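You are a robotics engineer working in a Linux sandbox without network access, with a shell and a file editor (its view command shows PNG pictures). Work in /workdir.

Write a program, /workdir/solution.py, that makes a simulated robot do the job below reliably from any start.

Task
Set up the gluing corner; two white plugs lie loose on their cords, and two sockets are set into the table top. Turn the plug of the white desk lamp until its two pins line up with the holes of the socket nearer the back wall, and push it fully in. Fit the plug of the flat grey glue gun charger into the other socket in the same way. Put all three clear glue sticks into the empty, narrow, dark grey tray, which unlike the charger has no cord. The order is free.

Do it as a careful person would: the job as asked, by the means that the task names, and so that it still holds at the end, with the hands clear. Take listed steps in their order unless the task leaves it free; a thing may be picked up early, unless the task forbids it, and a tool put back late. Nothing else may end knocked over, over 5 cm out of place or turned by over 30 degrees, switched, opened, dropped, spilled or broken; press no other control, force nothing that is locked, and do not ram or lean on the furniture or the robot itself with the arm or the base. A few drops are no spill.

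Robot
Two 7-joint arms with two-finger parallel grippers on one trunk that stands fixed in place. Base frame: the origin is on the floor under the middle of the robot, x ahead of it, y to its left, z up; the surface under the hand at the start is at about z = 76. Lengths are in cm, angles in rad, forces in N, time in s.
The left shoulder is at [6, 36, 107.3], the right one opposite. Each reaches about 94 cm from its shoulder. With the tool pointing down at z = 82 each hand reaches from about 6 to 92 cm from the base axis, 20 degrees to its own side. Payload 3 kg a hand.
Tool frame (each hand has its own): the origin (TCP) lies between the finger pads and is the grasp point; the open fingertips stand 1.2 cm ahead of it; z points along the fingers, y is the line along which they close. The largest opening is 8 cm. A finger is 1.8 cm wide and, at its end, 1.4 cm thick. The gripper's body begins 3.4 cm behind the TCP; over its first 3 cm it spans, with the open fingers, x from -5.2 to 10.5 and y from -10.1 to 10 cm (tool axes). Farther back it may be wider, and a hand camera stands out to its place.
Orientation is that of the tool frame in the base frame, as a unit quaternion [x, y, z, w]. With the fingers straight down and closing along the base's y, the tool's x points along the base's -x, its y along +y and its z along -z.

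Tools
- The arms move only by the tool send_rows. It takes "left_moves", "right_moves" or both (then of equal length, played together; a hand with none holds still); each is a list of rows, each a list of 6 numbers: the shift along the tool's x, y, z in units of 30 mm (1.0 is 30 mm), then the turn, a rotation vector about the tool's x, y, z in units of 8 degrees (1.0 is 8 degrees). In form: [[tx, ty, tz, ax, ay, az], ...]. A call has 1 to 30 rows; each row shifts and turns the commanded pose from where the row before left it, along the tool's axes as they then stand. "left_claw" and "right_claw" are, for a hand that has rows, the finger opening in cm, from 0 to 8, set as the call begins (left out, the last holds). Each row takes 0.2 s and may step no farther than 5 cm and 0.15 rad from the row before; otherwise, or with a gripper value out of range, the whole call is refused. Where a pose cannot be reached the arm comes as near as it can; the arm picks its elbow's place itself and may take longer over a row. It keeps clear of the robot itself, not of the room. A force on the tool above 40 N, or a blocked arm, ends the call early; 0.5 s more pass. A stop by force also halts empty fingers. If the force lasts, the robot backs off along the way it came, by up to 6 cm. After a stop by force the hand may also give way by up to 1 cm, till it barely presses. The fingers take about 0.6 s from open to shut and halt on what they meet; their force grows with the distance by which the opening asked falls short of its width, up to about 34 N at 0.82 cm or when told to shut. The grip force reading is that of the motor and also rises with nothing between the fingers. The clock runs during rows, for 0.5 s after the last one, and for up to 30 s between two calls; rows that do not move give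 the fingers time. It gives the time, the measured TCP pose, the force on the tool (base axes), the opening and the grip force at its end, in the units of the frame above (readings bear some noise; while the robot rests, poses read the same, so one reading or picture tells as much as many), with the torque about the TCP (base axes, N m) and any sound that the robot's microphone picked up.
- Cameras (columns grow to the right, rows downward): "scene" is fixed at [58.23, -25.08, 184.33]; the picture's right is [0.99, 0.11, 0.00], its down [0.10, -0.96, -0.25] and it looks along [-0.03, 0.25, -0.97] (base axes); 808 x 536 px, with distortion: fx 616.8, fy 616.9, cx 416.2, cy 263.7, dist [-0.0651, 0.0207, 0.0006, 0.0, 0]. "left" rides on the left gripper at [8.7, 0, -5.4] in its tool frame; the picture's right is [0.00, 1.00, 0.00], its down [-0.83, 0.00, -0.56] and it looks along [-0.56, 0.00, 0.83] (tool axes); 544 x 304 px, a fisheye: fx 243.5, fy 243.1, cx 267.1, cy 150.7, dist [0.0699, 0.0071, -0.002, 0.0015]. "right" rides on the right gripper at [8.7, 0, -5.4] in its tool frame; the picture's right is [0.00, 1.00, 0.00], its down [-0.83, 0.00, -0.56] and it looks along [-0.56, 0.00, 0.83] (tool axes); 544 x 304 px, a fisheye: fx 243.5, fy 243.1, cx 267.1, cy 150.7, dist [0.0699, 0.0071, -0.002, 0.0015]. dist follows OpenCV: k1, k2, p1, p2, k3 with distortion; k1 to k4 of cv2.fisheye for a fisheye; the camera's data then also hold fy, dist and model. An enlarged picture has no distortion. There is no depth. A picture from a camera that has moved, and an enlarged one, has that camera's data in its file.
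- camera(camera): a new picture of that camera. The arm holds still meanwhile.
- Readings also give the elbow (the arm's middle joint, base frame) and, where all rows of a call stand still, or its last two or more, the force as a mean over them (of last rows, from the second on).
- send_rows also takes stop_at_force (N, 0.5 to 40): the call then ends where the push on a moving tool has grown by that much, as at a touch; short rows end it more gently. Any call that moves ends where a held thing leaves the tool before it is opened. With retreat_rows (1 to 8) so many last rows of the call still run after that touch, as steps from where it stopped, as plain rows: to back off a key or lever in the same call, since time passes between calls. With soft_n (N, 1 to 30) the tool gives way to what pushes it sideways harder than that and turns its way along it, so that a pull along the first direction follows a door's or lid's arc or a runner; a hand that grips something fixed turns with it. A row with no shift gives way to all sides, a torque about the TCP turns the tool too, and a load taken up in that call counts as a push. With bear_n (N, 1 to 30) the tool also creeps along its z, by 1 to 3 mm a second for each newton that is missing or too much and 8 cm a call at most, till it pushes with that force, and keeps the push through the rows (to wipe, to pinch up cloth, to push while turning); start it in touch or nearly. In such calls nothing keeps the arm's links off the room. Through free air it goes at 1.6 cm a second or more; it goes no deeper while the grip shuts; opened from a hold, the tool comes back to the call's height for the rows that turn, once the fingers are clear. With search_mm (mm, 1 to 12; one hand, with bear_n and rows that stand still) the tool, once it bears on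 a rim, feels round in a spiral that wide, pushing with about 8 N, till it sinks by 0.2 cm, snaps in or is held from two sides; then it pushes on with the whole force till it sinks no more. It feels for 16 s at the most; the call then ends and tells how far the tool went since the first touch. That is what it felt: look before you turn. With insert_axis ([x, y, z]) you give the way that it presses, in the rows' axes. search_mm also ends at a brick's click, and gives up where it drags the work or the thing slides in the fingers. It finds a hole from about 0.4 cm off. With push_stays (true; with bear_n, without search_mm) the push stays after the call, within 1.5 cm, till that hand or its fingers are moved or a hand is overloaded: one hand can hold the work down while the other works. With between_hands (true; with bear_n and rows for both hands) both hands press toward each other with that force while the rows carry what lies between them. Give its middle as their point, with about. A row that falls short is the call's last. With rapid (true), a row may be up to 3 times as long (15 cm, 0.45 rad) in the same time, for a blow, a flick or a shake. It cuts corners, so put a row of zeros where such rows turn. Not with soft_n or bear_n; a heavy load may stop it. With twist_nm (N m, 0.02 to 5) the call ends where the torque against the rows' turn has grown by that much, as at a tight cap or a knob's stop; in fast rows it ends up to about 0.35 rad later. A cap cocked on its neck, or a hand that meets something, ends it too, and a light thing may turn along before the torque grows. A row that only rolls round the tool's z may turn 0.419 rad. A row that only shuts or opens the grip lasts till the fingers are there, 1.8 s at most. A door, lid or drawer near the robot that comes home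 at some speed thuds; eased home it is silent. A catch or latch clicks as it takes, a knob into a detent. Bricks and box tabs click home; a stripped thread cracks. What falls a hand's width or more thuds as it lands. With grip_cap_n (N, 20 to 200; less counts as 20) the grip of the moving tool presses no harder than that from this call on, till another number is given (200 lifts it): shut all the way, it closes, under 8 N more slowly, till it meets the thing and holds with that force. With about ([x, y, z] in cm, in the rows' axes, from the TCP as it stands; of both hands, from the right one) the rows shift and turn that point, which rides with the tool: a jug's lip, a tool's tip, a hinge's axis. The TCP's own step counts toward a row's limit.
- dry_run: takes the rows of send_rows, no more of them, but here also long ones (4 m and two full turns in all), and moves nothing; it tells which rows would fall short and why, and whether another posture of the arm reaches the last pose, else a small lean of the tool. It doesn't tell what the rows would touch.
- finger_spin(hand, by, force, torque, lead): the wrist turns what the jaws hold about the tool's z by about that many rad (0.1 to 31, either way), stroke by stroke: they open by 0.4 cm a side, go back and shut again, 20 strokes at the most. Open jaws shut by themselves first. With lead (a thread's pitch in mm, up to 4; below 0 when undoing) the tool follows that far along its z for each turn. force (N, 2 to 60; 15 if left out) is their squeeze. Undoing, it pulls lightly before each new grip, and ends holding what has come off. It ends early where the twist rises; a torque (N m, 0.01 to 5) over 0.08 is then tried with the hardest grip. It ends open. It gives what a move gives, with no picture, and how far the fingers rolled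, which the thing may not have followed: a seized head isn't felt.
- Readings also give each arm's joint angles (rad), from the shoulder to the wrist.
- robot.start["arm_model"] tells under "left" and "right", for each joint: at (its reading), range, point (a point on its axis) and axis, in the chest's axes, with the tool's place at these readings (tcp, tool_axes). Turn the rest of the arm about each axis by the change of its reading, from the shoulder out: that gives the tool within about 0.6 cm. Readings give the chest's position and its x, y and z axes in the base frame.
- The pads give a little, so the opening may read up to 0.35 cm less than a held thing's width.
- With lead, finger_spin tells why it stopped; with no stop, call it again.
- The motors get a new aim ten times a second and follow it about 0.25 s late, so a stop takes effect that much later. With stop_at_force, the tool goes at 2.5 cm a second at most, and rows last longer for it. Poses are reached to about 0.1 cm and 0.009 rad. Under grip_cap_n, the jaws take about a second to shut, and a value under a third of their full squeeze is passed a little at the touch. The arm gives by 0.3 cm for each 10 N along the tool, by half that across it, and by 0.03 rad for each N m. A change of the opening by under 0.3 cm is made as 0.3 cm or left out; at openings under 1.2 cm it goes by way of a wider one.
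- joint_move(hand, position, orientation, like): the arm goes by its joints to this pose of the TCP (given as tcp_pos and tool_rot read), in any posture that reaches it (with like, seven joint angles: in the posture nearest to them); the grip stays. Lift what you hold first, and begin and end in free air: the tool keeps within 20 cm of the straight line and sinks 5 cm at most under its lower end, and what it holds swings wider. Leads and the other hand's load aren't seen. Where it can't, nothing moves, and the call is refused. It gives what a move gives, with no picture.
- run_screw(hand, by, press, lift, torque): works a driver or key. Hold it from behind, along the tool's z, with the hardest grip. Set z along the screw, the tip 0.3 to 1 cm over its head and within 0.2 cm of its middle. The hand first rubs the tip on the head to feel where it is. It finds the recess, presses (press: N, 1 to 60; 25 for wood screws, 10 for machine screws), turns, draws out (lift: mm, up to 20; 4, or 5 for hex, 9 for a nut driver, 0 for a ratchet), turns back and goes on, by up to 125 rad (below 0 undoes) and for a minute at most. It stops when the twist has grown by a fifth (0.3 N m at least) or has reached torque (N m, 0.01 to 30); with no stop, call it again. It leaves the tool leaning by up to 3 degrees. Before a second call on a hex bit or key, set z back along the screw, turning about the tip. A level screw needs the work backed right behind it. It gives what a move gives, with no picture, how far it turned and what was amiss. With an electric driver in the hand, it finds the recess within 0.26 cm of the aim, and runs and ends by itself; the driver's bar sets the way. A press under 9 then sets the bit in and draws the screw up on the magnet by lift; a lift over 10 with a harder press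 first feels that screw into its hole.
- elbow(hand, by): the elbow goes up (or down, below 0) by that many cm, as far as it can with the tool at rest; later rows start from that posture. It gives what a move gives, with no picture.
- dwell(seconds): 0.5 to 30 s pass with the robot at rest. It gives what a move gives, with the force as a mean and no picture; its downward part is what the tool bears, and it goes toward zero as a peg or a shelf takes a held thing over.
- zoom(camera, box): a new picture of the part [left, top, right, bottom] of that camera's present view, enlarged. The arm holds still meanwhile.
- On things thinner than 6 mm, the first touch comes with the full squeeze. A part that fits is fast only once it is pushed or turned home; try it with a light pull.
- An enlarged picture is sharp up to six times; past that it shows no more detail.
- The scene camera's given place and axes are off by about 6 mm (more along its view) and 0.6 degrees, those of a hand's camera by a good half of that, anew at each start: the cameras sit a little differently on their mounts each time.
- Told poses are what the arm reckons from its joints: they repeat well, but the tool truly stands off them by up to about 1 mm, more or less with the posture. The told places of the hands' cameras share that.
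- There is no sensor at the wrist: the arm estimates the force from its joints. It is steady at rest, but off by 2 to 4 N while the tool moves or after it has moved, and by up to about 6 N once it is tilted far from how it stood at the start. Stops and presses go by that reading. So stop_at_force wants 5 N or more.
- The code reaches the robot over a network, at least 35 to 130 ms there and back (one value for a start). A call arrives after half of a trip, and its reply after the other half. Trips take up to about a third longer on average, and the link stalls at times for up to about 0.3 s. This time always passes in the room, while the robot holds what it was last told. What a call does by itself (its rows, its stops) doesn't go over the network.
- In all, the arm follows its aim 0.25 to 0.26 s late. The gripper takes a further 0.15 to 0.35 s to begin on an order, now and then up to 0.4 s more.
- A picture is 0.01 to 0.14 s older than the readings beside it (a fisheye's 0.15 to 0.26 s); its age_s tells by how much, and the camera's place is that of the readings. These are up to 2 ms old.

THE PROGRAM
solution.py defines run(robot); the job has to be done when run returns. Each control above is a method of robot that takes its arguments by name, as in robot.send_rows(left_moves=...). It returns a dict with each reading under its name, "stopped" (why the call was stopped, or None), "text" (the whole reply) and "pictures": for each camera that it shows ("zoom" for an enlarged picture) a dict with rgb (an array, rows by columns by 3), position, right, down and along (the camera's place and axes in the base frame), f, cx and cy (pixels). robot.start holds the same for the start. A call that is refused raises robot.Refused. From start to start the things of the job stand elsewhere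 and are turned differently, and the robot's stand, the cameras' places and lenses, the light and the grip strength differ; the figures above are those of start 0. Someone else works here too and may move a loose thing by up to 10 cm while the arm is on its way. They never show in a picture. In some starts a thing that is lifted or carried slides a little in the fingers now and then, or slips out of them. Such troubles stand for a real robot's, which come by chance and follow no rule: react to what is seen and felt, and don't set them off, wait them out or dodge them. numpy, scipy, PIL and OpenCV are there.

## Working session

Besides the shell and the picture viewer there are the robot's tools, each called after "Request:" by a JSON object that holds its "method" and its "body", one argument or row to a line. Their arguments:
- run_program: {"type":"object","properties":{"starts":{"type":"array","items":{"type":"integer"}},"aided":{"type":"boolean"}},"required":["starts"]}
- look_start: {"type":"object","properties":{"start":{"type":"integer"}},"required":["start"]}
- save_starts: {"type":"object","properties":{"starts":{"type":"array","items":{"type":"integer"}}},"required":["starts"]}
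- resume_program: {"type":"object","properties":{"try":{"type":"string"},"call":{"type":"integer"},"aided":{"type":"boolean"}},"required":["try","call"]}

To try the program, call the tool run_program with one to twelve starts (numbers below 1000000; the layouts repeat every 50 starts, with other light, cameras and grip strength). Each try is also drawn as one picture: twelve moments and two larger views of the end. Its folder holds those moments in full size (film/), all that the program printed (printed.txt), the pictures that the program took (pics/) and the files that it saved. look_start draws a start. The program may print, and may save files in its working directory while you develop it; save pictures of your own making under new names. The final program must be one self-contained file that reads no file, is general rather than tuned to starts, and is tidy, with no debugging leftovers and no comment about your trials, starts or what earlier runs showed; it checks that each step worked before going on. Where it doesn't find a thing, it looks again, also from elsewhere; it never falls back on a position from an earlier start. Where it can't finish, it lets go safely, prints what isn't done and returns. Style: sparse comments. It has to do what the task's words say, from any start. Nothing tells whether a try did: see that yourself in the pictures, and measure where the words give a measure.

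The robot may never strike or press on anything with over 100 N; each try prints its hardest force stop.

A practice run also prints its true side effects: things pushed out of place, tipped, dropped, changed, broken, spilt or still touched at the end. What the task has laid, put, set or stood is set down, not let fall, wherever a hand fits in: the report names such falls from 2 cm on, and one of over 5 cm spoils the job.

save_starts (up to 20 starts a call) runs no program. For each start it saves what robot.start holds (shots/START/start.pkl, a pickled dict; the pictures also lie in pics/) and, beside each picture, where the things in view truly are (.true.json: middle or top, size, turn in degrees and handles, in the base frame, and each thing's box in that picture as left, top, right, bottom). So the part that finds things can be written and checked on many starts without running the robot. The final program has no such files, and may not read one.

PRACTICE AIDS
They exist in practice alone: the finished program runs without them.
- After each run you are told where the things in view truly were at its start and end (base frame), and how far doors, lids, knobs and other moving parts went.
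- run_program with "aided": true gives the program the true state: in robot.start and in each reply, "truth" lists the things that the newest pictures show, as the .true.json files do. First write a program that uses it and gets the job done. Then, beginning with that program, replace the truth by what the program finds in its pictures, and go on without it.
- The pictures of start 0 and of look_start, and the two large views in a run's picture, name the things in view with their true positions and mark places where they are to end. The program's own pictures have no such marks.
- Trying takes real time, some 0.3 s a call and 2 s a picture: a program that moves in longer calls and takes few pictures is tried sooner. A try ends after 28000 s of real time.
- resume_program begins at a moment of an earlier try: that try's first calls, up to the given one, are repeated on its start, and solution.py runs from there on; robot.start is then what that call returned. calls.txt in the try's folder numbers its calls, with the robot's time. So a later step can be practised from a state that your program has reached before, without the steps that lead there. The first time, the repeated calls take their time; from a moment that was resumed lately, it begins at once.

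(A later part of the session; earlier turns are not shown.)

```bash
cd /workdir && cat src/a_geom.py src/b_kin.py src/g_robot.py dev/dbg.py dev/build.py
```

```text
"""Gluing corner: plug in the lamp and the charger, and put the glue sticks into their tray."""

import collections
import copy
import itertools

import cv2
import numpy as np
from scipy import ndimage, optimize
from scipy.spatial import cKDTree
from scipy.spatial.transform import Rotation

UP = np.array([0.0, 0.0, 1.0])
DOWN_TOOL = np.diag([1.0, -1.0, -1.0])
TABLE_Z = 76.0


# ---------------------------------------------------------------- geometry

def unit(a):
    a = np.asarray(a, float)
    return a / np.maximum(np.linalg.norm(a, axis=-1, keepdims=True), 1e-12)


def norm(a):
    return np.linalg.norm(a, axis=-1)


def dot(a, b):
    return (a * b).sum(-1)


def wrap(angle, period=2 * np.pi):
    return (angle + period / 2) % period - period / 2


def heading(angle):
    return np.stack([np.cos(angle), np.sin(angle), 0 * angle], -1)


def bearing(v):
    return np.arctan2(v[..., 1], v[..., 0])


def rot(v):
    v = np.asarray(v, float)
    return Rotation.from_rotvec(v.reshape(-1, 3)).as_matrix().reshape(v.shape + (3,))


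def rotvec(R):
    return Rotation.from_matrix(R.reshape(-1, 3, 3)).as_rotvec().reshape(R.shape[:-1])


def turned(R, v):
    return (R @ np.asarray(v, float)[..., None])[..., 0]


def inv(R):
    return np.swapaxes(R, -1, -2)


def yawed(angle):
    return rot(np.multiply.outer(angle, UP))


def tool_frame(azimuth, pitch=0.0):
    """Tool x points along azimuth; the fingers lean that way by pitch."""
    return yawed(azimuth) @ rot(np.multiply.outer(pitch, [0, -1.0, 0])) @ DOWN_TOOL


def swing_twist(R):
    """Splits a tool frame into its lean (a level rotation vector) and its azimuth."""
    z = R[..., 2]
    swing = unit(np.cross(-UP, z)) * np.arccos(np.clip(-z[..., 2], -1, 1))[..., None]
    return swing, bearing((rot(-swing) @ R)[..., 0])


def from_swing_twist(swing, azimuth):
    return rot(swing) @ yawed(azimuth) @ DOWN_TOOL


def box_distance(points, half):
    d = np.abs(points) - half
    return norm(np.maximum(d, 0)) + np.minimum(d.max(-1), 0)


# ---------------------------------------------------------------- arm model

class Chain:
    """Kinematics of one arm, for whole batches of postures."""

    def __init__(self, model, chest):
        self.zero = np.array(model["at"])
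        self.low, self.high = np.array(model["range"]).T
        self.points = np.array(model["point"]) + chest
        self.axes = unit(model["axis"])
        self.tcp = np.array(model["tcp"]) + chest
        self.frame = Rotation.from_matrix(np.array(model["tool_axes"]).T).as_matrix()
        self.shoulder = self.points[1]
        cross = np.cross(self.axes[:, None], np.eye(3)).transpose(0, 2, 1)
        self.cross, self.cross2 = cross, cross @ cross

    def forward(self, q):
        R, t = np.tile(np.eye(3), (len(q), 1, 1)), np.zeros((len(q), 3))
        sin, cos = np.sin(q - self.zero), np.cos(q - self.zero)
        points, axes = [], []
        for i in range(7):
            points.append(R @ self.points[i] + t)
            axes.append(R @ self.axes[i])
            R = R @ (np.eye(3) + sin[:, i, None, None] * self.cross[i]
                     + (1 - cos[:, i, None, None]) * self.cross2[i])
            t = points[-1] - R @ self.points[i]
        return R @ self.tcp + t, R @ self.frame, np.stack(points, 1), np.stack(axes, 1)

    def track(self, q, p, R, rounds=3):
        """Least-change joint steps toward a pose, as the arm itself takes them."""
        low, high = self.low + 0.03, self.high - 0.03
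        low[3] = 0.47
        for k in range(rounds + 1):
            now_p, now_R, points, axes = self.forward(q)
            slip = np.cross(now_R, R, axis=1).sum(2) / 2
            error = np.concatenate([(p - now_p) / 100, slip], 1)
            if k == rounds:
                return q, np.maximum(norm(p - now_p), 20 * norm(slip))
            J = inv(np.concatenate([np.cross(axes, now_p[:, None] - points) / 100, axes], 2))
            for _ in range(2):
                solved = np.linalg.solve(J @ inv(J) + 2e-5 * np.eye(6), error[..., None])
                step = (inv(J) @ solved)[..., 0]
                free = ((q > low) | (step > 0)) & ((q < high) | (step < 0))
                if free.all():
                    break
                J = J * free[:, None]
            step *= np.minimum(1, 0.25 / (np.abs(step).max(1, keepdims=True) + 1e-9))
            q = np.clip(q + step, low, high)

    def overturn(self, wrist):
        """How far these angles of the last joint lie beyond its range."""
        return np.maximum(self.low[6] - wrist, wrist - self.high[6])

    def spare_reach(self, p, R):
        """How much farther the arm could stretch with the tool at this pose."""
        z = R[..., 2]
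        d = self.shoulder - p + 20.7 * z
        along = dot(d, z)
        return 71.95 - np.hypot(along, norm(d - along[..., None] * z) - 8.8)

    def links(self, q):
        """Spheres (centres, radii) that cover the arm from the shoulder to the flange."""
        p, R, points, axes = self.forward(q)
        shoulder, upper, elbow, wrist = (points[:, i] for i in (1, 2, 3, 5))
        fore = axes[:, 4] * np.sign(dot(axes[:, 4], wrist - elbow))[:, None]
        side, z = axes[:, 5], R[..., 2]
        balls = [(shoulder + f * (upper - shoulder), 6.5) for f in (0.3, 0.55, 0.8)]
        balls += [(elbow + s * axes[:, 3], 6.2) for s in (-5, 0, 5)]
        balls += [(wrist - s * fore, 5.8) for s in (32, 27, 22)]
        balls += [(wrist - s * fore + 8 * side, r) for s, r in ((19, 3.6), (14, 3.4), (9, 3.8), (4, 4.4))]
        balls += [(wrist + s * side, 5.0) for s in (0, 4, 7.5)]
        balls += [(p - s * z, 4.7) for s in (13, 16.5, 20.7, 24.5)]
        return np.stack([c for c, _ in balls], 1), np.array([r for _, r in balls])


def hand_spheres(gap):
    """Spheres (centres in the tool frame, radii) that cover the hand, its camera and fingers."""
    balls = [(x, y, z, 1.2) for y in (-9, -6.8, -4.5, -2.2, 0, 2.2, 4.5, 6.8, 9)
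             for z, w in ((-4.7, 0.8), (-7.2, 1.0), (-9.5, 1.6)) for x in (-w, w)]
    balls += [(x, y, z, 0.6) for x in (-4.7, -3.2) for y in (-1.4, 0, 1.4) for z in (-5.0, -6.4, -7.8)]
    balls += [(9.1, 0, -6.7, 2.2), (6.3, 0, -8.3, 1.0), (-4.6, 4.6, -12.6, 2.8), (-4.6, -4.6, -12.6, 1.0)]
    body = len(balls)
    for s in (-1, 1):
        balls += [(x, s * (gap / 2 + y), z, 0.4) for x in (-0.5, 0.5) for y in (0.4, 1.0) for z in (0.8, 0)]
        balls += [(0, s * (gap / 2 + y), z, r) for y, z, r in ((1.2, -1.2, 0.95), (1.8, -2.5, 1.05))]
    balls = np.array(balls)
    return balls[:, :3], balls[:, 3], body


# ---------------------------------------------------------------- the robot

class Setback(Exception):
    """A step did not work out; the scene has to be looked at again."""


def waypoint(centre, frame):
    """A tool pose as six numbers: place, lean and azimuth."""
    swing, azimuth = swing_twist(frame)
    return np.concatenate([centre, swing[..., :2], azimuth[..., None]], -1)


def waypoint_frame(point):
    return from_swing_twist(point[..., 3:] * [1, 1, 0], point[..., 5])


def step_count(a, b, shift, turn):
    return int(np.ceil(max(norm((b - a)[..., :3]).max() / shift, norm((b - a)[..., 3:]).max() / turn)))


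class Rig:
    """Passes calls on to the robot and keeps its latest readings."""

    def __init__(self, robot):
        self.robot, self.state = robot, dict(robot.start)
        self.arms = [Arm(self, "right"), Arm(self, "left")]
        self.overhead = Camera(self, "scene")

    def call(self, name, **arguments):
        try:
            reply = getattr(self.robot, name)(**arguments)
        except self.robot.Refused as refusal:
            raise Setback(f"{name} was refused: {refusal}")
        if "clock" in reply:
            self.state = {key: value for key, value in self.state.items() if "mean" not in key}
            self.state.update(reply)
        note_call(name, arguments, reply)  # dbg
        return reply


class Camera:
    """Takes pictures and corrects them for the way the camera really sits."""

    def __init__(self, rig, name):
        self.rig, self.name = rig, name
        self.shift, self.turn = np.zeros(3), np.zeros(3)
        self.wide = View(rig.state["pictures"][name])

    def present(self):
        return self.wide.corrected(self.shift, self.turn)

    def picture(self):
        self.wide = View(self.rig.call("camera", camera=self.name)["pictures"][self.name])
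        return self.present()

    def enlarge(self, low, high):
        size = self.wide.size
        extent = np.minimum(high - low, size)
        low = np.clip(low, 0, size - extent)
        box = [int(value) for value in (*low, *(low + extent))]
        reply = self.rig.call("zoom", camera=self.name, box=box)
        return View(reply["pictures"]["zoom"]).corrected(self.shift, self.turn)

    def zoom(self, point, radius):
        view = self.present()
        middle = view.project(point)
        if not view.shows(point, -20):
            raise Setback(f"the {self.name} camera does not see the place")
        half = max(radius / norm(point - view.position) * view.focal[0] * 1.1, 45)
        half = half * np.array([1.5 if self.name == "scene" else 1, 1])
        return self.enlarge(middle - half, middle + half)

    def tiles(self, points, detail):
        """A plain picture, and enlarged ones that cover these points with pixels of about that size."""
        view = self.picture()
        px = view.project(points[view.shows(points, 0)])
        if not len(px):
            return [view]
        side = min(1, detail / view.pixel(points.mean(0))) * view.size
        low, high = px.min(0) - 4, px.max(0) + 4
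        counts = np.ceil((high - low) / side).astype(int)
        side = (high - low) / counts
        corners = [low + side * at for at in np.ndindex(*counts)]
        return [view] + [self.enlarge(corner - 5, corner + side + 5) for corner in corners
                         if ((px > corner) & (px < corner + side)).all(1).any()]


class HandCamera(Camera):
    def __init__(self, arm):
        super().__init__(arm.rig, arm.name)
        self.arm, self.calibrated = arm, False
        self.place, self.axes = arm.pose.local(self.wide.position), self.wide.axes @ arm.pose.frame

    def present(self):
        tool = self.arm.pose
        self.wide.position, self.wide.axes = tool.world(self.place), self.axes @ tool.frame.T
        return super().present()

    def calibrate(self):
        """Finds the camera's mounting error from the edges of the finger pads."""
        if self.calibrated:
            return
        tool, gap = self.arm.pose, self.arm.gap
        view = self.zoom(tool.centre, gap / 2 + 1.8)
        edge_map = EdgeMap(view, tool.centre, gap / 2 + 2.3)
        ends = np.concatenate([(PAD_EDGES + [0, gap / 2, 0]) * [1, side, 1] for side in (-1, 1)])
        share = np.linspace(0.1, 0.9, 6)[:, None, None]
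        points = tool.world(ends[:, 0] + share * (ends[:, 1] - ends[:, 0])).reshape(-1, 3)
        tangents = np.tile(unit(ends[:, 1] - ends[:, 0]) @ tool.frame.T, (6, 1))

        def score(x, slack):
            shift, turn = x[:, None, :3] @ view.axes, rot(x[:, 3:] @ view.axes)
            seen_at = (points - view.position - shift) @ turn + view.position
            doubt = norm(x[:, :3] / 0.35) ** 2 + norm(x[:, 3:] / 0.005) ** 2
            return edge_map.support(seen_at, tangents, slack).mean(1) - 0.002 * doubt

        x = np.zeros((5, 6))
        for slack, spread in ((0.2, 0.3), (0.08, 0.1), (0, 0.04)):
            x, values = climb(lambda x: score(x, slack), x, [spread] * 3 + [0.003] * 3, 9, 100)
        note("calibrate", self.name, x[0, :3], np.degrees(x[0, 3:]), values[0])  # dbg
        if values[0] > 0.4:
            self.shift, self.turn, self.calibrated = x[0, :3], x[0, 3:], True


class Arm:
    def __init__(self, rig, name):
        self.rig, self.name = rig, name
        self.side = 1 if name == "left" else -1
        self.chain = Chain(rig.state["arm_model"][name], np.array(rig.state["chest position"]))
        self.camera = HandCamera(self)

    def reading(self, key):
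        return np.array(self.rig.state[f"{self.name}_{key}"], float)

    @property
    def pose(self):
        return Pose(self.reading("tcp_pos"), Rotation.from_quat(self.reading("tool_rot")).as_matrix())

    @property
    def point(self):
        return waypoint(self.pose.centre, self.pose.frame)

    @property
    def joints(self):
        return self.reading("joint angles")

    @property
    def gap(self):
        return float(self.reading("finger_gap"))

    @property
    def force(self):
        return self.reading("mean force" if f"{self.name}_mean force" in self.rig.state else "ft_force")

    def send(self, rows, claw=None, **options):
        options[f"{self.name}_moves"] = np.asarray(rows, float).tolist()
        if claw is not None:
            options[f"{self.name}_claw"] = float(claw)
        return self.rig.call("send_rows", **options)

    def grip(self, claw):
        self.send(np.zeros((1, 6)), claw)

    def follow(self, path, claw=None, pace=1.0, **options):
        """Moves through waypoints, the first of which is the present pose; True if nothing stopped it."""
        points = [path[0]]
        for a, b in zip(path[:-1], path[1:]):
            if norm(b - a) > 1e-4:
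                points += list(np.linspace(a, b, step_count(a, b, 4 * pace, 0.13 * pace) + 1)[1:])
        points = np.array(points + points[-1:] * (len(points) == 1))
        frames = waypoint_frame(points)
        rows = np.concatenate([turned(inv(frames[:-1]), np.diff(points[:, :3], axis=0)) / 3,
                               np.degrees(rotvec(inv(frames[:-1]) @ frames[1:])) / 8], 1)
        for first in range(0, len(rows), 30):
            if self.send(rows[first:first + 30], claw, **options)["stopped"]:
                return False
        return True

    def go(self, centre, frame=None, claw=None, pace=1.0, **options):
        """A short, straight move."""
        start = self.point
        goal = waypoint(np.asarray(centre, float), self.pose.frame if frame is None else frame)
        goal[5] = start[5] + wrap(goal[5] - start[5])
        return self.follow([start, goal], claw, pace, **options)

    def nudge(self, shift, **options):
        """Shifts the commanded pose, which under load is not the measured one, and rests there."""
        count = int(norm(shift) / 0.3) + 1
        row = np.r_[shift @ self.pose.frame / 3 / count, 0, 0, 0]
        return self.send([row] * count + [np.zeros(6)] * 2, **options)




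import re as _re, time as _time
_S = {"clock": 0, "n": 0, "truth": None, "pic": 0}


def _fmt(x):
    if isinstance(x, np.ndarray): return "[" + " ".join(_fmt(v) for v in x) + "]"
    if isinstance(x, (float, np.floating)): return f"{x:.2f}"
    if isinstance(x, (list, tuple)): return "(" + " ".join(_fmt(v) for v in x) + ")"
    return str(x)


def note(*a):
    with open("log.txt", "a") as f:
        f.write(f"[{_S['n']} {_S['clock']:.0f}s] " + " ".join(_fmt(x) for x in a) + "\n")


def note_call(name, arguments, reply):
    _S["n"] += 1
    _S["clock"] = reply.get("clock", _S["clock"])
    if reply.get("truth"): _S["truth"] = reply["truth"]
    if reply.get("stopped"): note("   stopped:", reply["stopped"][:110])
    for line in reply["text"].split("\n"):
        if name not in ("zoom", "camera") and not line.startswith(("left_", "right_", "chest", "clock", "right joints", "left joints", "stopped in", "stops so far")):
            note("   text:", line[:200])


def check(name, centre, frame=None):
    things = [t for t in _S["truth"] or [] if t["name"].endswith(name) and "centre" in t and t.get("size")]
    if not things: return
    t = min(things, key=lambda t: norm(np.array(t["centre"]) - centre))
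    extra = [] if frame is None else ["yaw err", wrap(np.degrees(bearing(frame[:, 0])) - t["yaw"], 360 if "plug" in name else 180), "tilt", np.degrees(np.arccos(min(frame[2, 2], 1))), "true", t["tilt"]]
    note("      TRUTH", t["name"], "err", centre - t["centre"], "z", t["centre"][2], *extra)
import sys,glob
s=''.join(open(f).read() for f in sorted(glob.glob('/workdir/src/*.py')))
if 'final' in sys.argv: s=''.join(l for l in s.splitlines(True) if not l.rstrip().endswith('# dbg'))
else: s+=open('/workdir/dev/dbg.py').read()
compile(s,'solution.py','exec')
open('/workdir/solution.py','w').write(s); print(len(s.splitlines()),'lines')
```

```bash
cd /workdir && python3 dev/build.py && wc -l solution.py && python3 -c "import solution"
```

```text
1943 lines
1943 solution.py
```

Request:
{"method": "run_program", "body": {
  "starts": [13,0,14,8],
  "aided": true
}}

```text
start 13: the program ran to its end; ended at 226 s after 154 calls; force stops 4, the hardest at 60 N; side effects: none; picture: runs/014_start13/film.png
truly, at the start (base frame, cm): glue gun charger plug middle [48.8, -25.4, 78.1], turned 39.0 degrees; socket middle [73.3, -28.3, 75.8], turned -95.0 degrees; craft lamp plug middle [79.1, -14.6, 78.1], turned 114.0 degrees; socket middle [92.7, -30.1, 75.8], turned -95.0 degrees; hot glue stick middle [28.2, 9.6, 76.3], turned -121.0 degrees; glue stick tray top [46.7, -2.3, 76.2], turned 23.0 degrees; hot glue stick middle [42.2, -17.6, 76.3], turned 115.0 degrees; hot glue stick middle [28.4, -7.5, 76.3], turned -93.0 degrees; glue stick tray middle [46.7, -2.3, 76.9], turned 23.0 degrees; silicone glue mat middle [60.9, 15.6, 76.1], turned -93.0 degrees; glue gun charger middle [62.0, -9.2, 77.0], turned -95.0 degrees; glue gun charger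 cord middle [56.9, -23.3, 77.6]; polishing cloth middle [67.6, -64.1, 88.3], its own corners [[56.1, -49.9, 88.3], [53.4, -74.7, 88.3], [78.4, -77.7, 88.3], [81.1, -52.9, 88.4]], 100% lying open; cordless glue gun middle [42.3, 38.6, 82.4], turned -95.0 degrees
truly, at the end (base frame, cm): glue gun charger plug middle [73.3, -28.3, 77.2], turned -95.0 degrees; socket middle [73.3, -28.3, 75.8], turned -95.0 degrees; craft lamp plug middle [92.7, -30.1, 77.2], turned 85.0 degrees; socket middle [92.7, -30.1, 75.8], turned -95.0 degrees; hot glue stick middle [47.0, -2.8, 76.6], turned -157.0 degrees; glue stick tray top [46.7, -2.3, 76.2], turned 23.0 degrees; hot glue stick middle [46.2, -2.1, 76.5], turned -157.0 degrees; hot glue stick middle [28.4, -7.5, 76.3], turned -93.0 degrees; cordless glue gun middle [42.3, 38.6, 82.4], turned -95.0 degrees; polishing cloth middle [67.6, -64.1, 88.3], its own corners [[56.1, -49.9, 88.3], [53.4, -74.7, 88.3], [78.4, -77.7, 88.3], [81.1, -52.9, 88.4]], 100% lying open; jewelled butterfly candle holder middle [65.4, 50.0, 77.8], turned 149.0 degrees; large rhinestone sheet middle [64.9, 59.8, 76.0], turned -78.0 degrees; tweezers middle [61.8, 68.1, 76.5], turned 2.0 degrees; tweezers leg middle [61.2, 68.5, 76.4], turned to -0.0 degrees (shut 0.0, open 4.0); wax gem picker middle [63.4, 71.5, 76.3], turned -9.0 degrees; glue gun charger cord middle [63.2, -23.0, 77.6]
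truly, parts that move: lamp key slides from 0 (shut) to 2 (open) mm: -0 at the start, -0 to -0 on the way, -0 at the end; tweezers leg turns from 0 (shut) to 4 (open) degrees: -0 at the start, -0 to -0 on the way, -0 at the end; glue gun switch slides from 0 (shut) to 7 (open) mm: 0 at the start, 0 to 0 on the way, 0 at the end; glue gun trigger slides from 0 (shut) to 8 (open) mm: -0 at the start, -0 to -0 on the way, -0 at the end

start 0: the program ran to its end; ended at 326 s after 216 calls; force stops 0; side effects: none; picture: runs/014_start0/film.png
truly, at the start (base frame, cm): glue gun charger plug middle [63.4, -22.7, 78.1], turned 162.0 degrees; socket middle [74.4, -19.5, 75.8], turned -92.0 degrees; craft lamp plug middle [73.6, 0.9, 77.8], turned -162.0 degrees; socket middle [93.9, -20.0, 75.8], turned -92.0 degrees; hot glue stick middle [43.5, 25.6, 76.3], turned -43.0 degrees; glue stick tray top [37.3, -0.1, 76.2], turned -163.0 degrees; hot glue stick middle [50.6, 6.0, 76.3], turned 138.0 degrees; hot glue stick middle [32.9, 17.2, 76.3], turned 34.0 degrees; silicone glue mat middle [59.2, 23.5, 76.1], turned -89.0 degrees; glue gun charger cord middle [65.2, -13.7, 77.2]; glue gun charger middle [61.9, -1.2, 77.0], turned -92.0 degrees; glue gun trigger middle [39.1, 47.1, 83.6], slid to -0.0 (shut 0.0, open 0.8); cordless glue gun middle [39.1, 45.2, 82.4], turned -92.0 degrees; glue stick tray middle [37.3, -0.1, 76.9], turned -163.0 degrees; lamp arm middle [86.4, 26.9, 117.2], turned to -60.0 degrees (shut -60.0, open 60.0); plain butterfly candle holder middle [88.6, 25.1, 81.4], turned -100.0 degrees
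truly, at the end (base frame, cm): glue gun charger plug middle [63.4, -22.7, 78.1], turned 162.0 degrees; socket middle [74.4, -19.5, 75.8], turned -92.0 degrees; craft lamp plug middle [96.5, -21.0, 78.5], turned 142.0 degrees; socket middle [93.9, -20.0, 75.8], turned -92.0 degrees; hot glue stick middle [43.5, 25.6, 76.3], turned -43.0 degrees; glue stick tray top [37.3, -0.1, 76.2], turned -163.0 degrees; hot glue stick middle [50.6, 6.0, 76.3], turned 138.0 degrees; hot glue stick middle [32.9, 17.2, 76.3], turned 34.0 degrees; glue gun switch middle [39.2, 49.0, 89.1], slid to 0.0 (shut 0.0, open 0.7); glue gun trigger middle [39.1, 47.1, 83.6], slid to -0.0 (shut 0.0, open 0.8); cordless glue gun middle [39.1, 45.2, 82.4], turned -92.0 degrees; three-stone rhinestone strip middle [54.1, 63.3, 76.1], turned -145.0 degrees; polishing cloth middle [71.1, -55.6, 88.3], its own corners [[58.6, -42.2, 88.3], [57.6, -67.1, 88.3], [82.8, -68.4, 88.3], [83.8, -43.5, 88.4]], 100% lying open; jewelled butterfly candle holder middle [61.3, 58.2, 77.8], turned 152.0 degrees; four-stone rhinestone strip middle [57.2, 64.0, 76.1], turned 104.0 degrees; four-stone rhinestone strip middle [56.7, 66.0, 76.1], turned 104.0 degrees
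truly, parts that move: glue gun trigger slides from 0 (shut) to 8 (open) mm: -0 at the start, -0 to -0 on the way, -0 at the end; lamp arm turns from -60 (shut) to 60 (open) degrees: -60 at the start, -60 to -60 on the way, -60 at the end; lamp key slides from 0 (shut) to 2 (open) mm: -0 at the start, -0 to -0 on the way, -0 at the end; glue gun switch slides from 0 (shut) to 7 (open) mm: 0 at the start, 0 to 0 on the way, 0 at the end
Setback: the plug cannot be carried to its socket in this grasp
Setback: no grasp was found
Setback: no grasp was found
Setback: no grasp was found
Setback: no grasp was found
Setback: the plug is not squarely in the fingers

start 14: the program ran to its end; ended at 255 s after 162 calls; force stops 0; side effects: none; picture: runs/014_start14/film.png
truly, at the start (base frame, cm): glue gun charger plug middle [60.0, -14.6, 78.1], turned 160.0 degrees; socket middle [74.1, -22.3, 75.8], turned -88.0 degrees; craft lamp plug middle [72.5, -5.2, 77.8], turned -24.0 degrees; socket middle [93.6, -21.7, 75.8], turned -88.0 degrees; hot glue stick middle [25.0, 23.9, 76.3], turned -36.0 degrees; glue stick tray top [35.4, 6.7, 76.2], turned 174.0 degrees; hot glue stick middle [33.4, -22.4, 76.3], turned -140.0 degrees; hot glue stick middle [25.8, -1.8, 76.3], turned 105.0 degrees; silicone glue mat middle [56.6, 19.8, 76.1], turned -86.0 degrees; glue gun charger cord middle [63.5, -10.9, 78.5]; glue stick tray middle [35.4, 6.7, 76.9], turned 174.0 degrees; polishing cloth middle [72.8, -58.5, 88.3], its own corners [[59.6, -45.8, 88.3], [59.9, -70.7, 88.3], [85.2, -70.7, 88.3], [84.9, -45.8, 88.4]], 100% lying open; glue gun charger middle [60.6, -4.7, 77.0], turned -88.0 degrees; lamp arm middle [83.7, 24.7, 117.2], turned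 to -60.0 degrees (shut -60.0, open 60.0); cordless glue gun middle [35.4, 40.5, 82.4], turned -88.0 degrees; silver spray paint middle [92.8, -44.8, 95.8], turned -88.0 degrees
truly, at the end (base frame, cm): glue gun charger plug middle [74.2, -22.3, 77.2], turned -88.0 degrees; socket middle [74.1, -22.3, 75.8], turned -88.0 degrees; craft lamp plug middle [93.6, -21.7, 77.2], turned 92.0 degrees; socket middle [93.6, -21.7, 75.8], turned -88.0 degrees; hot glue stick middle [35.3, 7.2, 76.5], turned -6.0 degrees; glue stick tray top [35.4, 6.7, 76.2], turned 174.0 degrees; hot glue stick middle [35.2, 6.7, 77.0], turned 175.0 degrees; hot glue stick middle [35.2, 6.2, 76.6], turned 175.0 degrees; glue gun switch middle [35.3, 44.3, 89.1], slid to 0.0 (shut 0.0, open 0.7); cordless glue gun middle [35.4, 40.5, 82.4], turned -88.0 degrees; polishing cloth middle [72.8, -58.5, 88.3], its own corners [[59.6, -45.8, 88.3], [59.9, -70.7, 88.3], [85.2, -70.7, 88.3], [84.9, -45.8, 88.4]], 100% lying open; jewelled butterfly candle holder middle [56.9, 54.6, 77.8], turned 156.0 degrees; three-stone rhinestone strip middle [49.4, 59.3, 76.1], turned -142.0 degrees; four-stone rhinestone strip middle [51.9, 62.2, 76.1], turned 107.0 degrees; four-stone rhinestone strip middle [52.4, 62.5, 76.1], turned 109.0 degrees; four-stone rhinestone strip middle [52.9, 62.7, 76.1], turned 107.0 degrees
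truly, parts that move: lamp arm turns from -60 (shut) to 60 (open) degrees: -60 at the start, -60 to -60 on the way, -60 at the end; spray paint button slides from 0 (shut) to 2 (open) mm: -0 at the start, -0 to -0 on the way, -0 at the end; lamp key slides from 0 (shut) to 2 (open) mm: -0 at the start, -0 to -0 on the way, -0 at the end; glue gun switch slides from 0 (shut) to 7 (open) mm: 0 at the start, 0 to 0 on the way, 0 at the end; spray bottle trigger turns from 0 (shut) to 20 (open) degrees: -0 at the start, -0 to -0 on the way, -0 at the end
Setback: no grasp was found
Setback: no grasp was found

start 8: the program ran to its end; ended at 150 s after 89 calls; force stops 0; side effects: none; picture: runs/014_start8/film.png
truly, at the start (base frame, cm): glue gun charger plug middle [69.8, -36.8, 78.1], turned 133.0 degrees; socket middle [73.4, -32.0, 75.8], turned -130.0 degrees; craft lamp plug middle [95.3, -40.3, 78.1], turned -136.0 degrees; socket middle [88.3, -44.5, 75.8], turned -130.0 degrees; hot glue stick middle [63.5, 26.9, 76.3], turned -8.0 degrees; glue stick tray top [61.8, 7.3, 76.2], turned -53.0 degrees; hot glue stick middle [66.0, -5.4, 76.3], turned -51.0 degrees; hot glue stick middle [48.2, 19.0, 76.3], turned 51.0 degrees; glue stick tray middle [61.8, 7.3, 76.9], turned -53.0 degrees; polishing cloth middle [48.3, -58.1, 88.3], its own corners [[46.9, -39.9, 88.3], [30.6, -58.7, 88.3], [49.4, -75.5, 88.3], [65.8, -56.6, 88.4]], 100% lying open; glue gun charger cord middle [76.3, -30.4, 78.1]; spray paint button middle [72.4, -61.1, 104.4], slid to -0.0 (shut 0.0, open 0.2); silver spray paint middle [72.4, -61.1, 95.8], turned -130.0 degrees; spray bottle middle [62.6, -71.2, 101.5], turned -130.0 degrees
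truly, at the end (base frame, cm): glue gun charger plug middle [70.6, -36.1, 78.1], turned 139.0 degrees; socket middle [73.4, -32.0, 75.8], turned -130.0 degrees; craft lamp plug middle [90.4, -42.4, 79.0], turned -163.0 degrees; socket middle [88.3, -44.5, 75.8], turned -130.0 degrees; hot glue stick middle [63.5, 26.9, 76.3], turned -8.0 degrees; glue stick tray top [61.8, 7.3, 76.2], turned -53.0 degrees; hot glue stick middle [66.0, -5.4, 76.3], turned -51.0 degrees; hot glue stick middle [48.2, 19.0, 76.3], turned 51.0 degrees; polishing cloth middle [48.3, -58.1, 88.3], its own corners [[46.9, -39.9, 88.3], [30.6, -58.7, 88.3], [49.4, -75.5, 88.3], [65.8, -56.6, 88.4]], 100% lying open; spray bottle middle [62.6, -71.2, 101.5], turned -130.0 degrees; spray paint button middle [72.4, -61.1, 104.4], slid to -0.0 (shut 0.0, open 0.2); silver spray paint middle [72.4, -61.1, 95.8], turned -130.0 degrees; thread spool middle [50.9, -85.5, 98.6], turned 30.0 degrees; top craft chest drawer middle [37.7, -73.8, 74.9], slid to 0.0 (shut 0.0, open 34.3); second left findings cabinet drawer middle [53.1, -87.3, 105.5], slid to 0.0 (shut 0.0, open 12.5); thread spool middle [50.9, -85.5, 91.3], turned -130.0 degrees
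truly, parts that move: spray paint button slides from 0 (shut) to 2 (open) mm: -0 at the start, -0 to -0 on the way, -0 at the end; lamp key slides from 0 (shut) to 2 (open) mm: -0 at the start, -0 to -0 on the way, -0 at the end; top craft chest drawer slides from 0 (shut) to 343 (open) mm: 0 at the start, 0 to 0 on the way, 0 at the end; second left findings cabinet drawer slides from 0 (shut) to 125 (open) mm: 0 at the start, 0 to 0 on the way, 0 at the end
Setback: the cord holds the plug back
Setback: the plug is not squarely in the fingers
Setback: the plug is not squarely in the fingers
Setback: the plug is not squarely in the fingers
Setback: there is no clear way for the arm
Setback: no grasp was found
```

```bash
cd /workdir && cat runs/014_start0/log.txt | cut -c1-230 | head -120
```

```text
[2 0s] table 1.04 0.67 0.69
[2 0s] travel right [75.60 -20.71 94.90] 0.18
[4 4s] calibrate right [-0.00 0.17 -0.19] [-0.07 0.03 -0.02] 0.79
[6 4s] sockets (([93.97 -19.94 76.90] 0.67) ([74.42 -19.47 76.90] 0.73)) ([94.14 -19.05 76.90] [74.64 -18.51 76.90])
[6 4s]       TRUTH socket err [0.07 0.06 1.10] z 75.80
[6 4s]       TRUTH socket err [0.02 0.03 1.10] z 75.80
[6 4s] park right 0 [0.30 0.39 0.26 0.52 0.25 0.67] [0.00 0.00 0.04 0.00 0.00 0.00]
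[7 9s] park left 0 [0.18 0.28 0.13 0.36 0.17 0.54] [0.00 0.00 0.00 0.00 0.00 0.00]
[16 11s] boxes ((0.76 0.69) (0.70 0.26) (0.42 0.71) (0.41 0.65) (0.32 0.21)) (0.39) (1.71 0.86)
[18 11s] plugs (((-31.00 -4.00) 1.09 -22.50 -2.40 21.00 17.00) ((-21.00 21.00) 0.96 -0.80 -22.50 21.50 19.50))
[18 11s] windings {'lamp': -124, 'charger': 25}
[18 11s]       TRUTH craft lamp plug err [-0.22 0.25 0.08] z 77.80 yaw err 0.38 tilt 39.17 true 36
[18 11s]       TRUTH glue gun charger plug err [-0.25 -0.05 0.25] z 78.10 yaw err 0.05 tilt 7.24 true 1
[18 11s] plan right 7.66 grasp [0.00 1.80 0.80] -30.00 skew 0.00 goal [0.00 0.00 1.22] turn -109.75
[18 11s] travel right [73.46 0.85 87.36] 0.63
[20 27s] plug seen [0.19 -0.23 -0.21] 0.49 37.47
[20 27s]       TRUTH craft lamp plug err [-0.06 0.04 -0.14] z 77.80 yaw err 0.05 tilt 37.47 true 36
[20 27s] plan right 7.19 grasp [0.00 1.80 0.80] -30.00 skew 0.00 goal [0.00 0.00 1.22] turn -109.43
[25 34s] held [-1.46 -0.01 1.54] was [-1.19 -0.02 1.56] [-0.14 -0.58 -0.10] 0.58
[25 34s]       TRUTH craft lamp plug err [-0.05 0.33 -0.16] z 80.30 yaw err -0.02 tilt 36.89 true 36
[25 34s] carry cost 2.20 0.41 turn -109.41
[25 34s] winding 102.33 seat drag 0.50
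[26 40s]    text: right hand out of reach, approached as far as the arm can: row 22 (row 22: the arm is stretched; short by 1.5 cm and 0.07 rad)
[27 40s] socket seen [0.17 0.00 0.00] -0.52 0.56
[27 40s]       TRUTH socket err [0.21 0.07 1.10] z 75.80
[28 40s] held [-1.60 0.06 1.71] was [-1.46 -0.01 1.54] [0.38 4.86 0.26] 0.56
[28 40s]       TRUTH craft lamp plug err [0.48 0.21 -0.18] z 81.50 yaw err -0.87 tilt 15.54 true 12
[30 44s] held [-1.68 0.00 1.61] was [-1.60 0.06 1.71] [-0.05 -5.90 0.22] 0.63
[30 44s]       TRUTH craft lamp plug err [0.55 0.00 0.13] z 80.70 yaw err -0.65 tilt 5.91 true 5
[34 49s]    stopped: stopped in row 4 (right hand): the force on the tool changed by as much as was asked; the commanded pose now l
[34 49s] touch -0.00 [0.81 -1.45 0.30]
[35 52s]    stopped: stopped in row 2 (right hand): it sank and bears again, or is held from two sides; the commanded pose is now t
[35 52s]    text: the right tool went since the first touch: [0.01, 0.02, -0.51]
[35 52s] search 0.66 [0.51 -1.88 5.14]
[36 53s] push 0.65 [-4.21 -4.44 7.25] False
[37 55s] push 0.66 [-4.62 -2.54 11.78] False
[38 56s] push 0.76 [-2.66 -2.45 14.38] False
[39 58s] push 0.77 [-1.58 -2.76 19.95] False
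[40 59s] push 0.76 [-6.52 -2.43 25.69] False
[41 60s] push 0.76 [2.04 -1.32 28.03] False
[42 62s] push 0.75 [-2.12 -0.88 32.37] False
[43 63s] push 0.75 [-3.94 -1.28 34.09] False
[49 70s] held [-1.72 0.02 1.65] was [-1.68 0.00 1.61] [-0.35 0.65 -0.76] 0.64
[49 70s]       TRUTH craft lamp plug err [0.49 -0.02 -0.07] z 78.30 yaw err 0.93 tilt 0.42 true 4
[49 70s] end 0.82 [-0.24 1.14 2.97] False
[50 72s] no snap
[51 72s] held [-1.72 0.06 1.83] was [-1.72 0.02 1.65] [-0.73 3.62 -0.22] 0.59
[51 72s]       TRUTH craft lamp plug err [0.48 -0.02 -0.14] z 81.00 yaw err 0.78 tilt 3.40 true 3
[51 72s] carry cost 1.47 0.58 turn -1.14
[51 72s] winding 102.33 seat drag 0.50
[52 74s]    text: right hand out of reach, approached as far as the arm can: row 3 (row 3: the arm is stretched; short by 1.2 cm and 0.0 rad)
[53 74s] socket seen [0.10 -0.14 0.00] -0.43 0.53
[53 74s]       TRUTH socket err [0.14 -0.07 1.10] z 75.80
[54 74s] held [-1.73 0.00 1.88] was [-1.72 0.06 1.83] [0.73 0.47 0.95] 0.60
[54 74s]       TRUTH craft lamp plug err [0.53 -0.04 -0.04] z 81.40 yaw err -0.44 tilt 1.38 true 6
[56 76s] held [-1.70 0.01 1.93] was [-1.73 0.00 1.88] [0.28 0.49 0.43] 0.61
[56 76s]       TRUTH craft lamp plug err [0.48 -0.05 -0.13] z 80.80 yaw err -1.02 tilt 0.55 true 7
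[61 82s]    stopped: stopped in row 4 (right hand): the force on the tool changed by as much as was asked; the commanded pose now l
[61 82s] touch 0.54 [0.94 -0.71 2.17]
[62 83s] push 0.52 [-1.81 -0.35 7.17] False
[63 85s] push 0.53 [-1.24 -0.99 9.78] False
[64 86s] push 0.55 [-4.76 -2.04 15.56] False
[65 88s] push 0.56 [-4.73 -2.47 20.28] False
[66 89s] push 0.63 [-3.76 -0.25 23.24] False
[67 91s] push 0.70 [-5.61 -1.89 26.36] False
[68 92s] push 0.71 [-0.37 -1.59 28.92] False
[69 93s] push 0.72 [-1.93 -0.48 31.67] False
[70 94s] push 0.71 [-3.63 -0.99 34.51] False
[75 101s] held [-1.61 0.02 2.01] was [-1.70 0.01 1.93] [-0.23 7.26 -0.71] 0.60
[75 101s]       TRUTH craft lamp plug err [0.31 0.01 -0.31] z 78.50 yaw err 0.27 tilt 7.09 true 11
[75 101s] end 0.87 [2.38 -0.42 5.38] False
[76 102s] no snap
[77 102s] held [-1.76 -0.02 1.85] was [-1.61 0.02 2.01] [-0.28 -7.24 -0.10] 0.57
[77 102s]       TRUTH craft lamp plug err [0.39 0.00 -0.16] z 81.10 yaw err 1.01 tilt 0.32 true 11
[77 102s] carry cost 1.74 0.93 turn -1.38
[77 102s] winding 102.33 seat drag 0.50
[78 105s]    text: right hand out of reach, approached as far as the arm can: row 4 (row 4: the arm is stretched; short by 0.6 cm and 0.0 rad)
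[79 105s] socket seen [0.08 -0.06 0.00] -0.38 0.57
[79 105s]       TRUTH socket err [0.12 0.00 1.10] z 75.80
[80 105s] held [-1.82 0.00 1.80] was [-1.76 -0.02 1.85] [-1.33 -4.13 0.42] 0.58
[80 105s]       TRUTH craft lamp plug err [0.55 0.07 -0.06] z 81.80 yaw err 1.21 tilt 4.12 true 11
[82 107s] held [-1.77 0.01 1.80] was [-1.82 0.00 1.80] [1.01 0.25 -0.40] 0.54
[82 107s]       TRUTH craft lamp plug err [0.51 0.02 -0.09] z 80.70 yaw err 1.33 tilt 0.99 true 7
[85 111s] touch 0.55 [1.53 -0.86 3.26]
[86 113s] push 0.59 [-4.46 -2.47 10.48] False
[87 114s] push 0.59 [-5.01 -1.19 14.85] False
[88 116s] push 0.61 [-4.27 -1.22 18.53] False
[89 117s] push 0.62 [-5.92 -1.83 23.71] False
[90 118s] push 0.72 [-2.74 -0.39 26.22] False
[91 120s] push 0.73 [-1.87 -2.18 30.07] False
[92 121s] push 0.74 [-3.26 -1.25 32.61] False
[93 122s] push 0.75 [0.89 -0.62 33.28] False
[98 128s] held [-1.64 0.04 1.98] was [-1.77 0.01 1.80] [0.51 10.54 -0.38] 0.59
[98 128s]       TRUTH craft lamp plug err [0.16 0.03 -0.43] z 78.50 yaw err 0.67 tilt 9.96 true 10
[98 128s] end 0.99 [1.40 -0.12 4.16] False
[99 130s] no snap
[100 130s] held [-1.86 -0.02 1.71] was [-1.64 0.04 1.98] [0.27 -9.83 0.61] 0.60
[100 130s]       TRUTH craft lamp plug err [0.37 -0.03 -0.18] z 81.20 yaw err -1.05 tilt 0.86 true 10
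[100 130s] carry cost 1.31 0.22 turn 0.54
[100 130s] winding 102.33 seat drag 0.50
[101 132s]    text: right hand out of reach, approached as far as the arm can: row 4 (row 4: the arm is stretched; short by 1.2 cm and 0.0 rad)
[102 132s] socket seen [0.22 -0.11 0.00] -0.16 0.52
[102 132s]       TRUTH socket err [0.26 -0.04 1.10] z 75.80
[103 132s] held [-1.94 -0.01 1.72] was [-1.86 -0.02 1.71] [-0.82 -0.35 -1.01] 0.56
[103 132s]       TRUTH craft lamp plug err [0.43 -0.01 -0.11] z 81.70 yaw err 0.96 tilt 0.26 true 10
[105 134s] held [-1.84 0.04 1.75] was [-1.94 -0.01 1.72] [0.87 -0.58 0.58] 0.59
[105 134s]       TRUTH craft lamp plug err [0.44 -0.05 -0.17] z 80.70 yaw err -0.32 tilt 0.32 true 10
[108 139s] touch 0.18 [-1.72 -1.59 7.88]
[109 145s]    stopped: stopped in row 2 (right hand): it sank and bears again, or is held from two sides; the commanded pose is now t
[109 145s]    text: the right tool went since the first touch: [-0.33, 0.0, -0.41]
[109 145s] search 0.65 [-0.56 -1.69 7.50]
[110 147s] push 0.65 [-4.36 -0.94 6.70] False
[111 148s] push 0.65 [-4.29 0.34 12.12] False
[112 150s] push 0.66 [-4.07 -1.74 16.96] False
[113 151s] push 0.66 [-3.82 -0.62 21.78] False
[114 153s] push 0.69 [-1.79 -0.79 24.45] False
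[115 154s] push 0.69 [-5.91 -1.75 30.14] False
[116 155s] push 0.70 [1.99 -0.66 31.21] False
[117 156s] push 0.72 [-4.87 -2.04 34.71] False
[123 164s] held [-1.68 0.03 2.02] was [-1.84 0.04 1.75] [-0.21 10.14 0.07] 0.59
```

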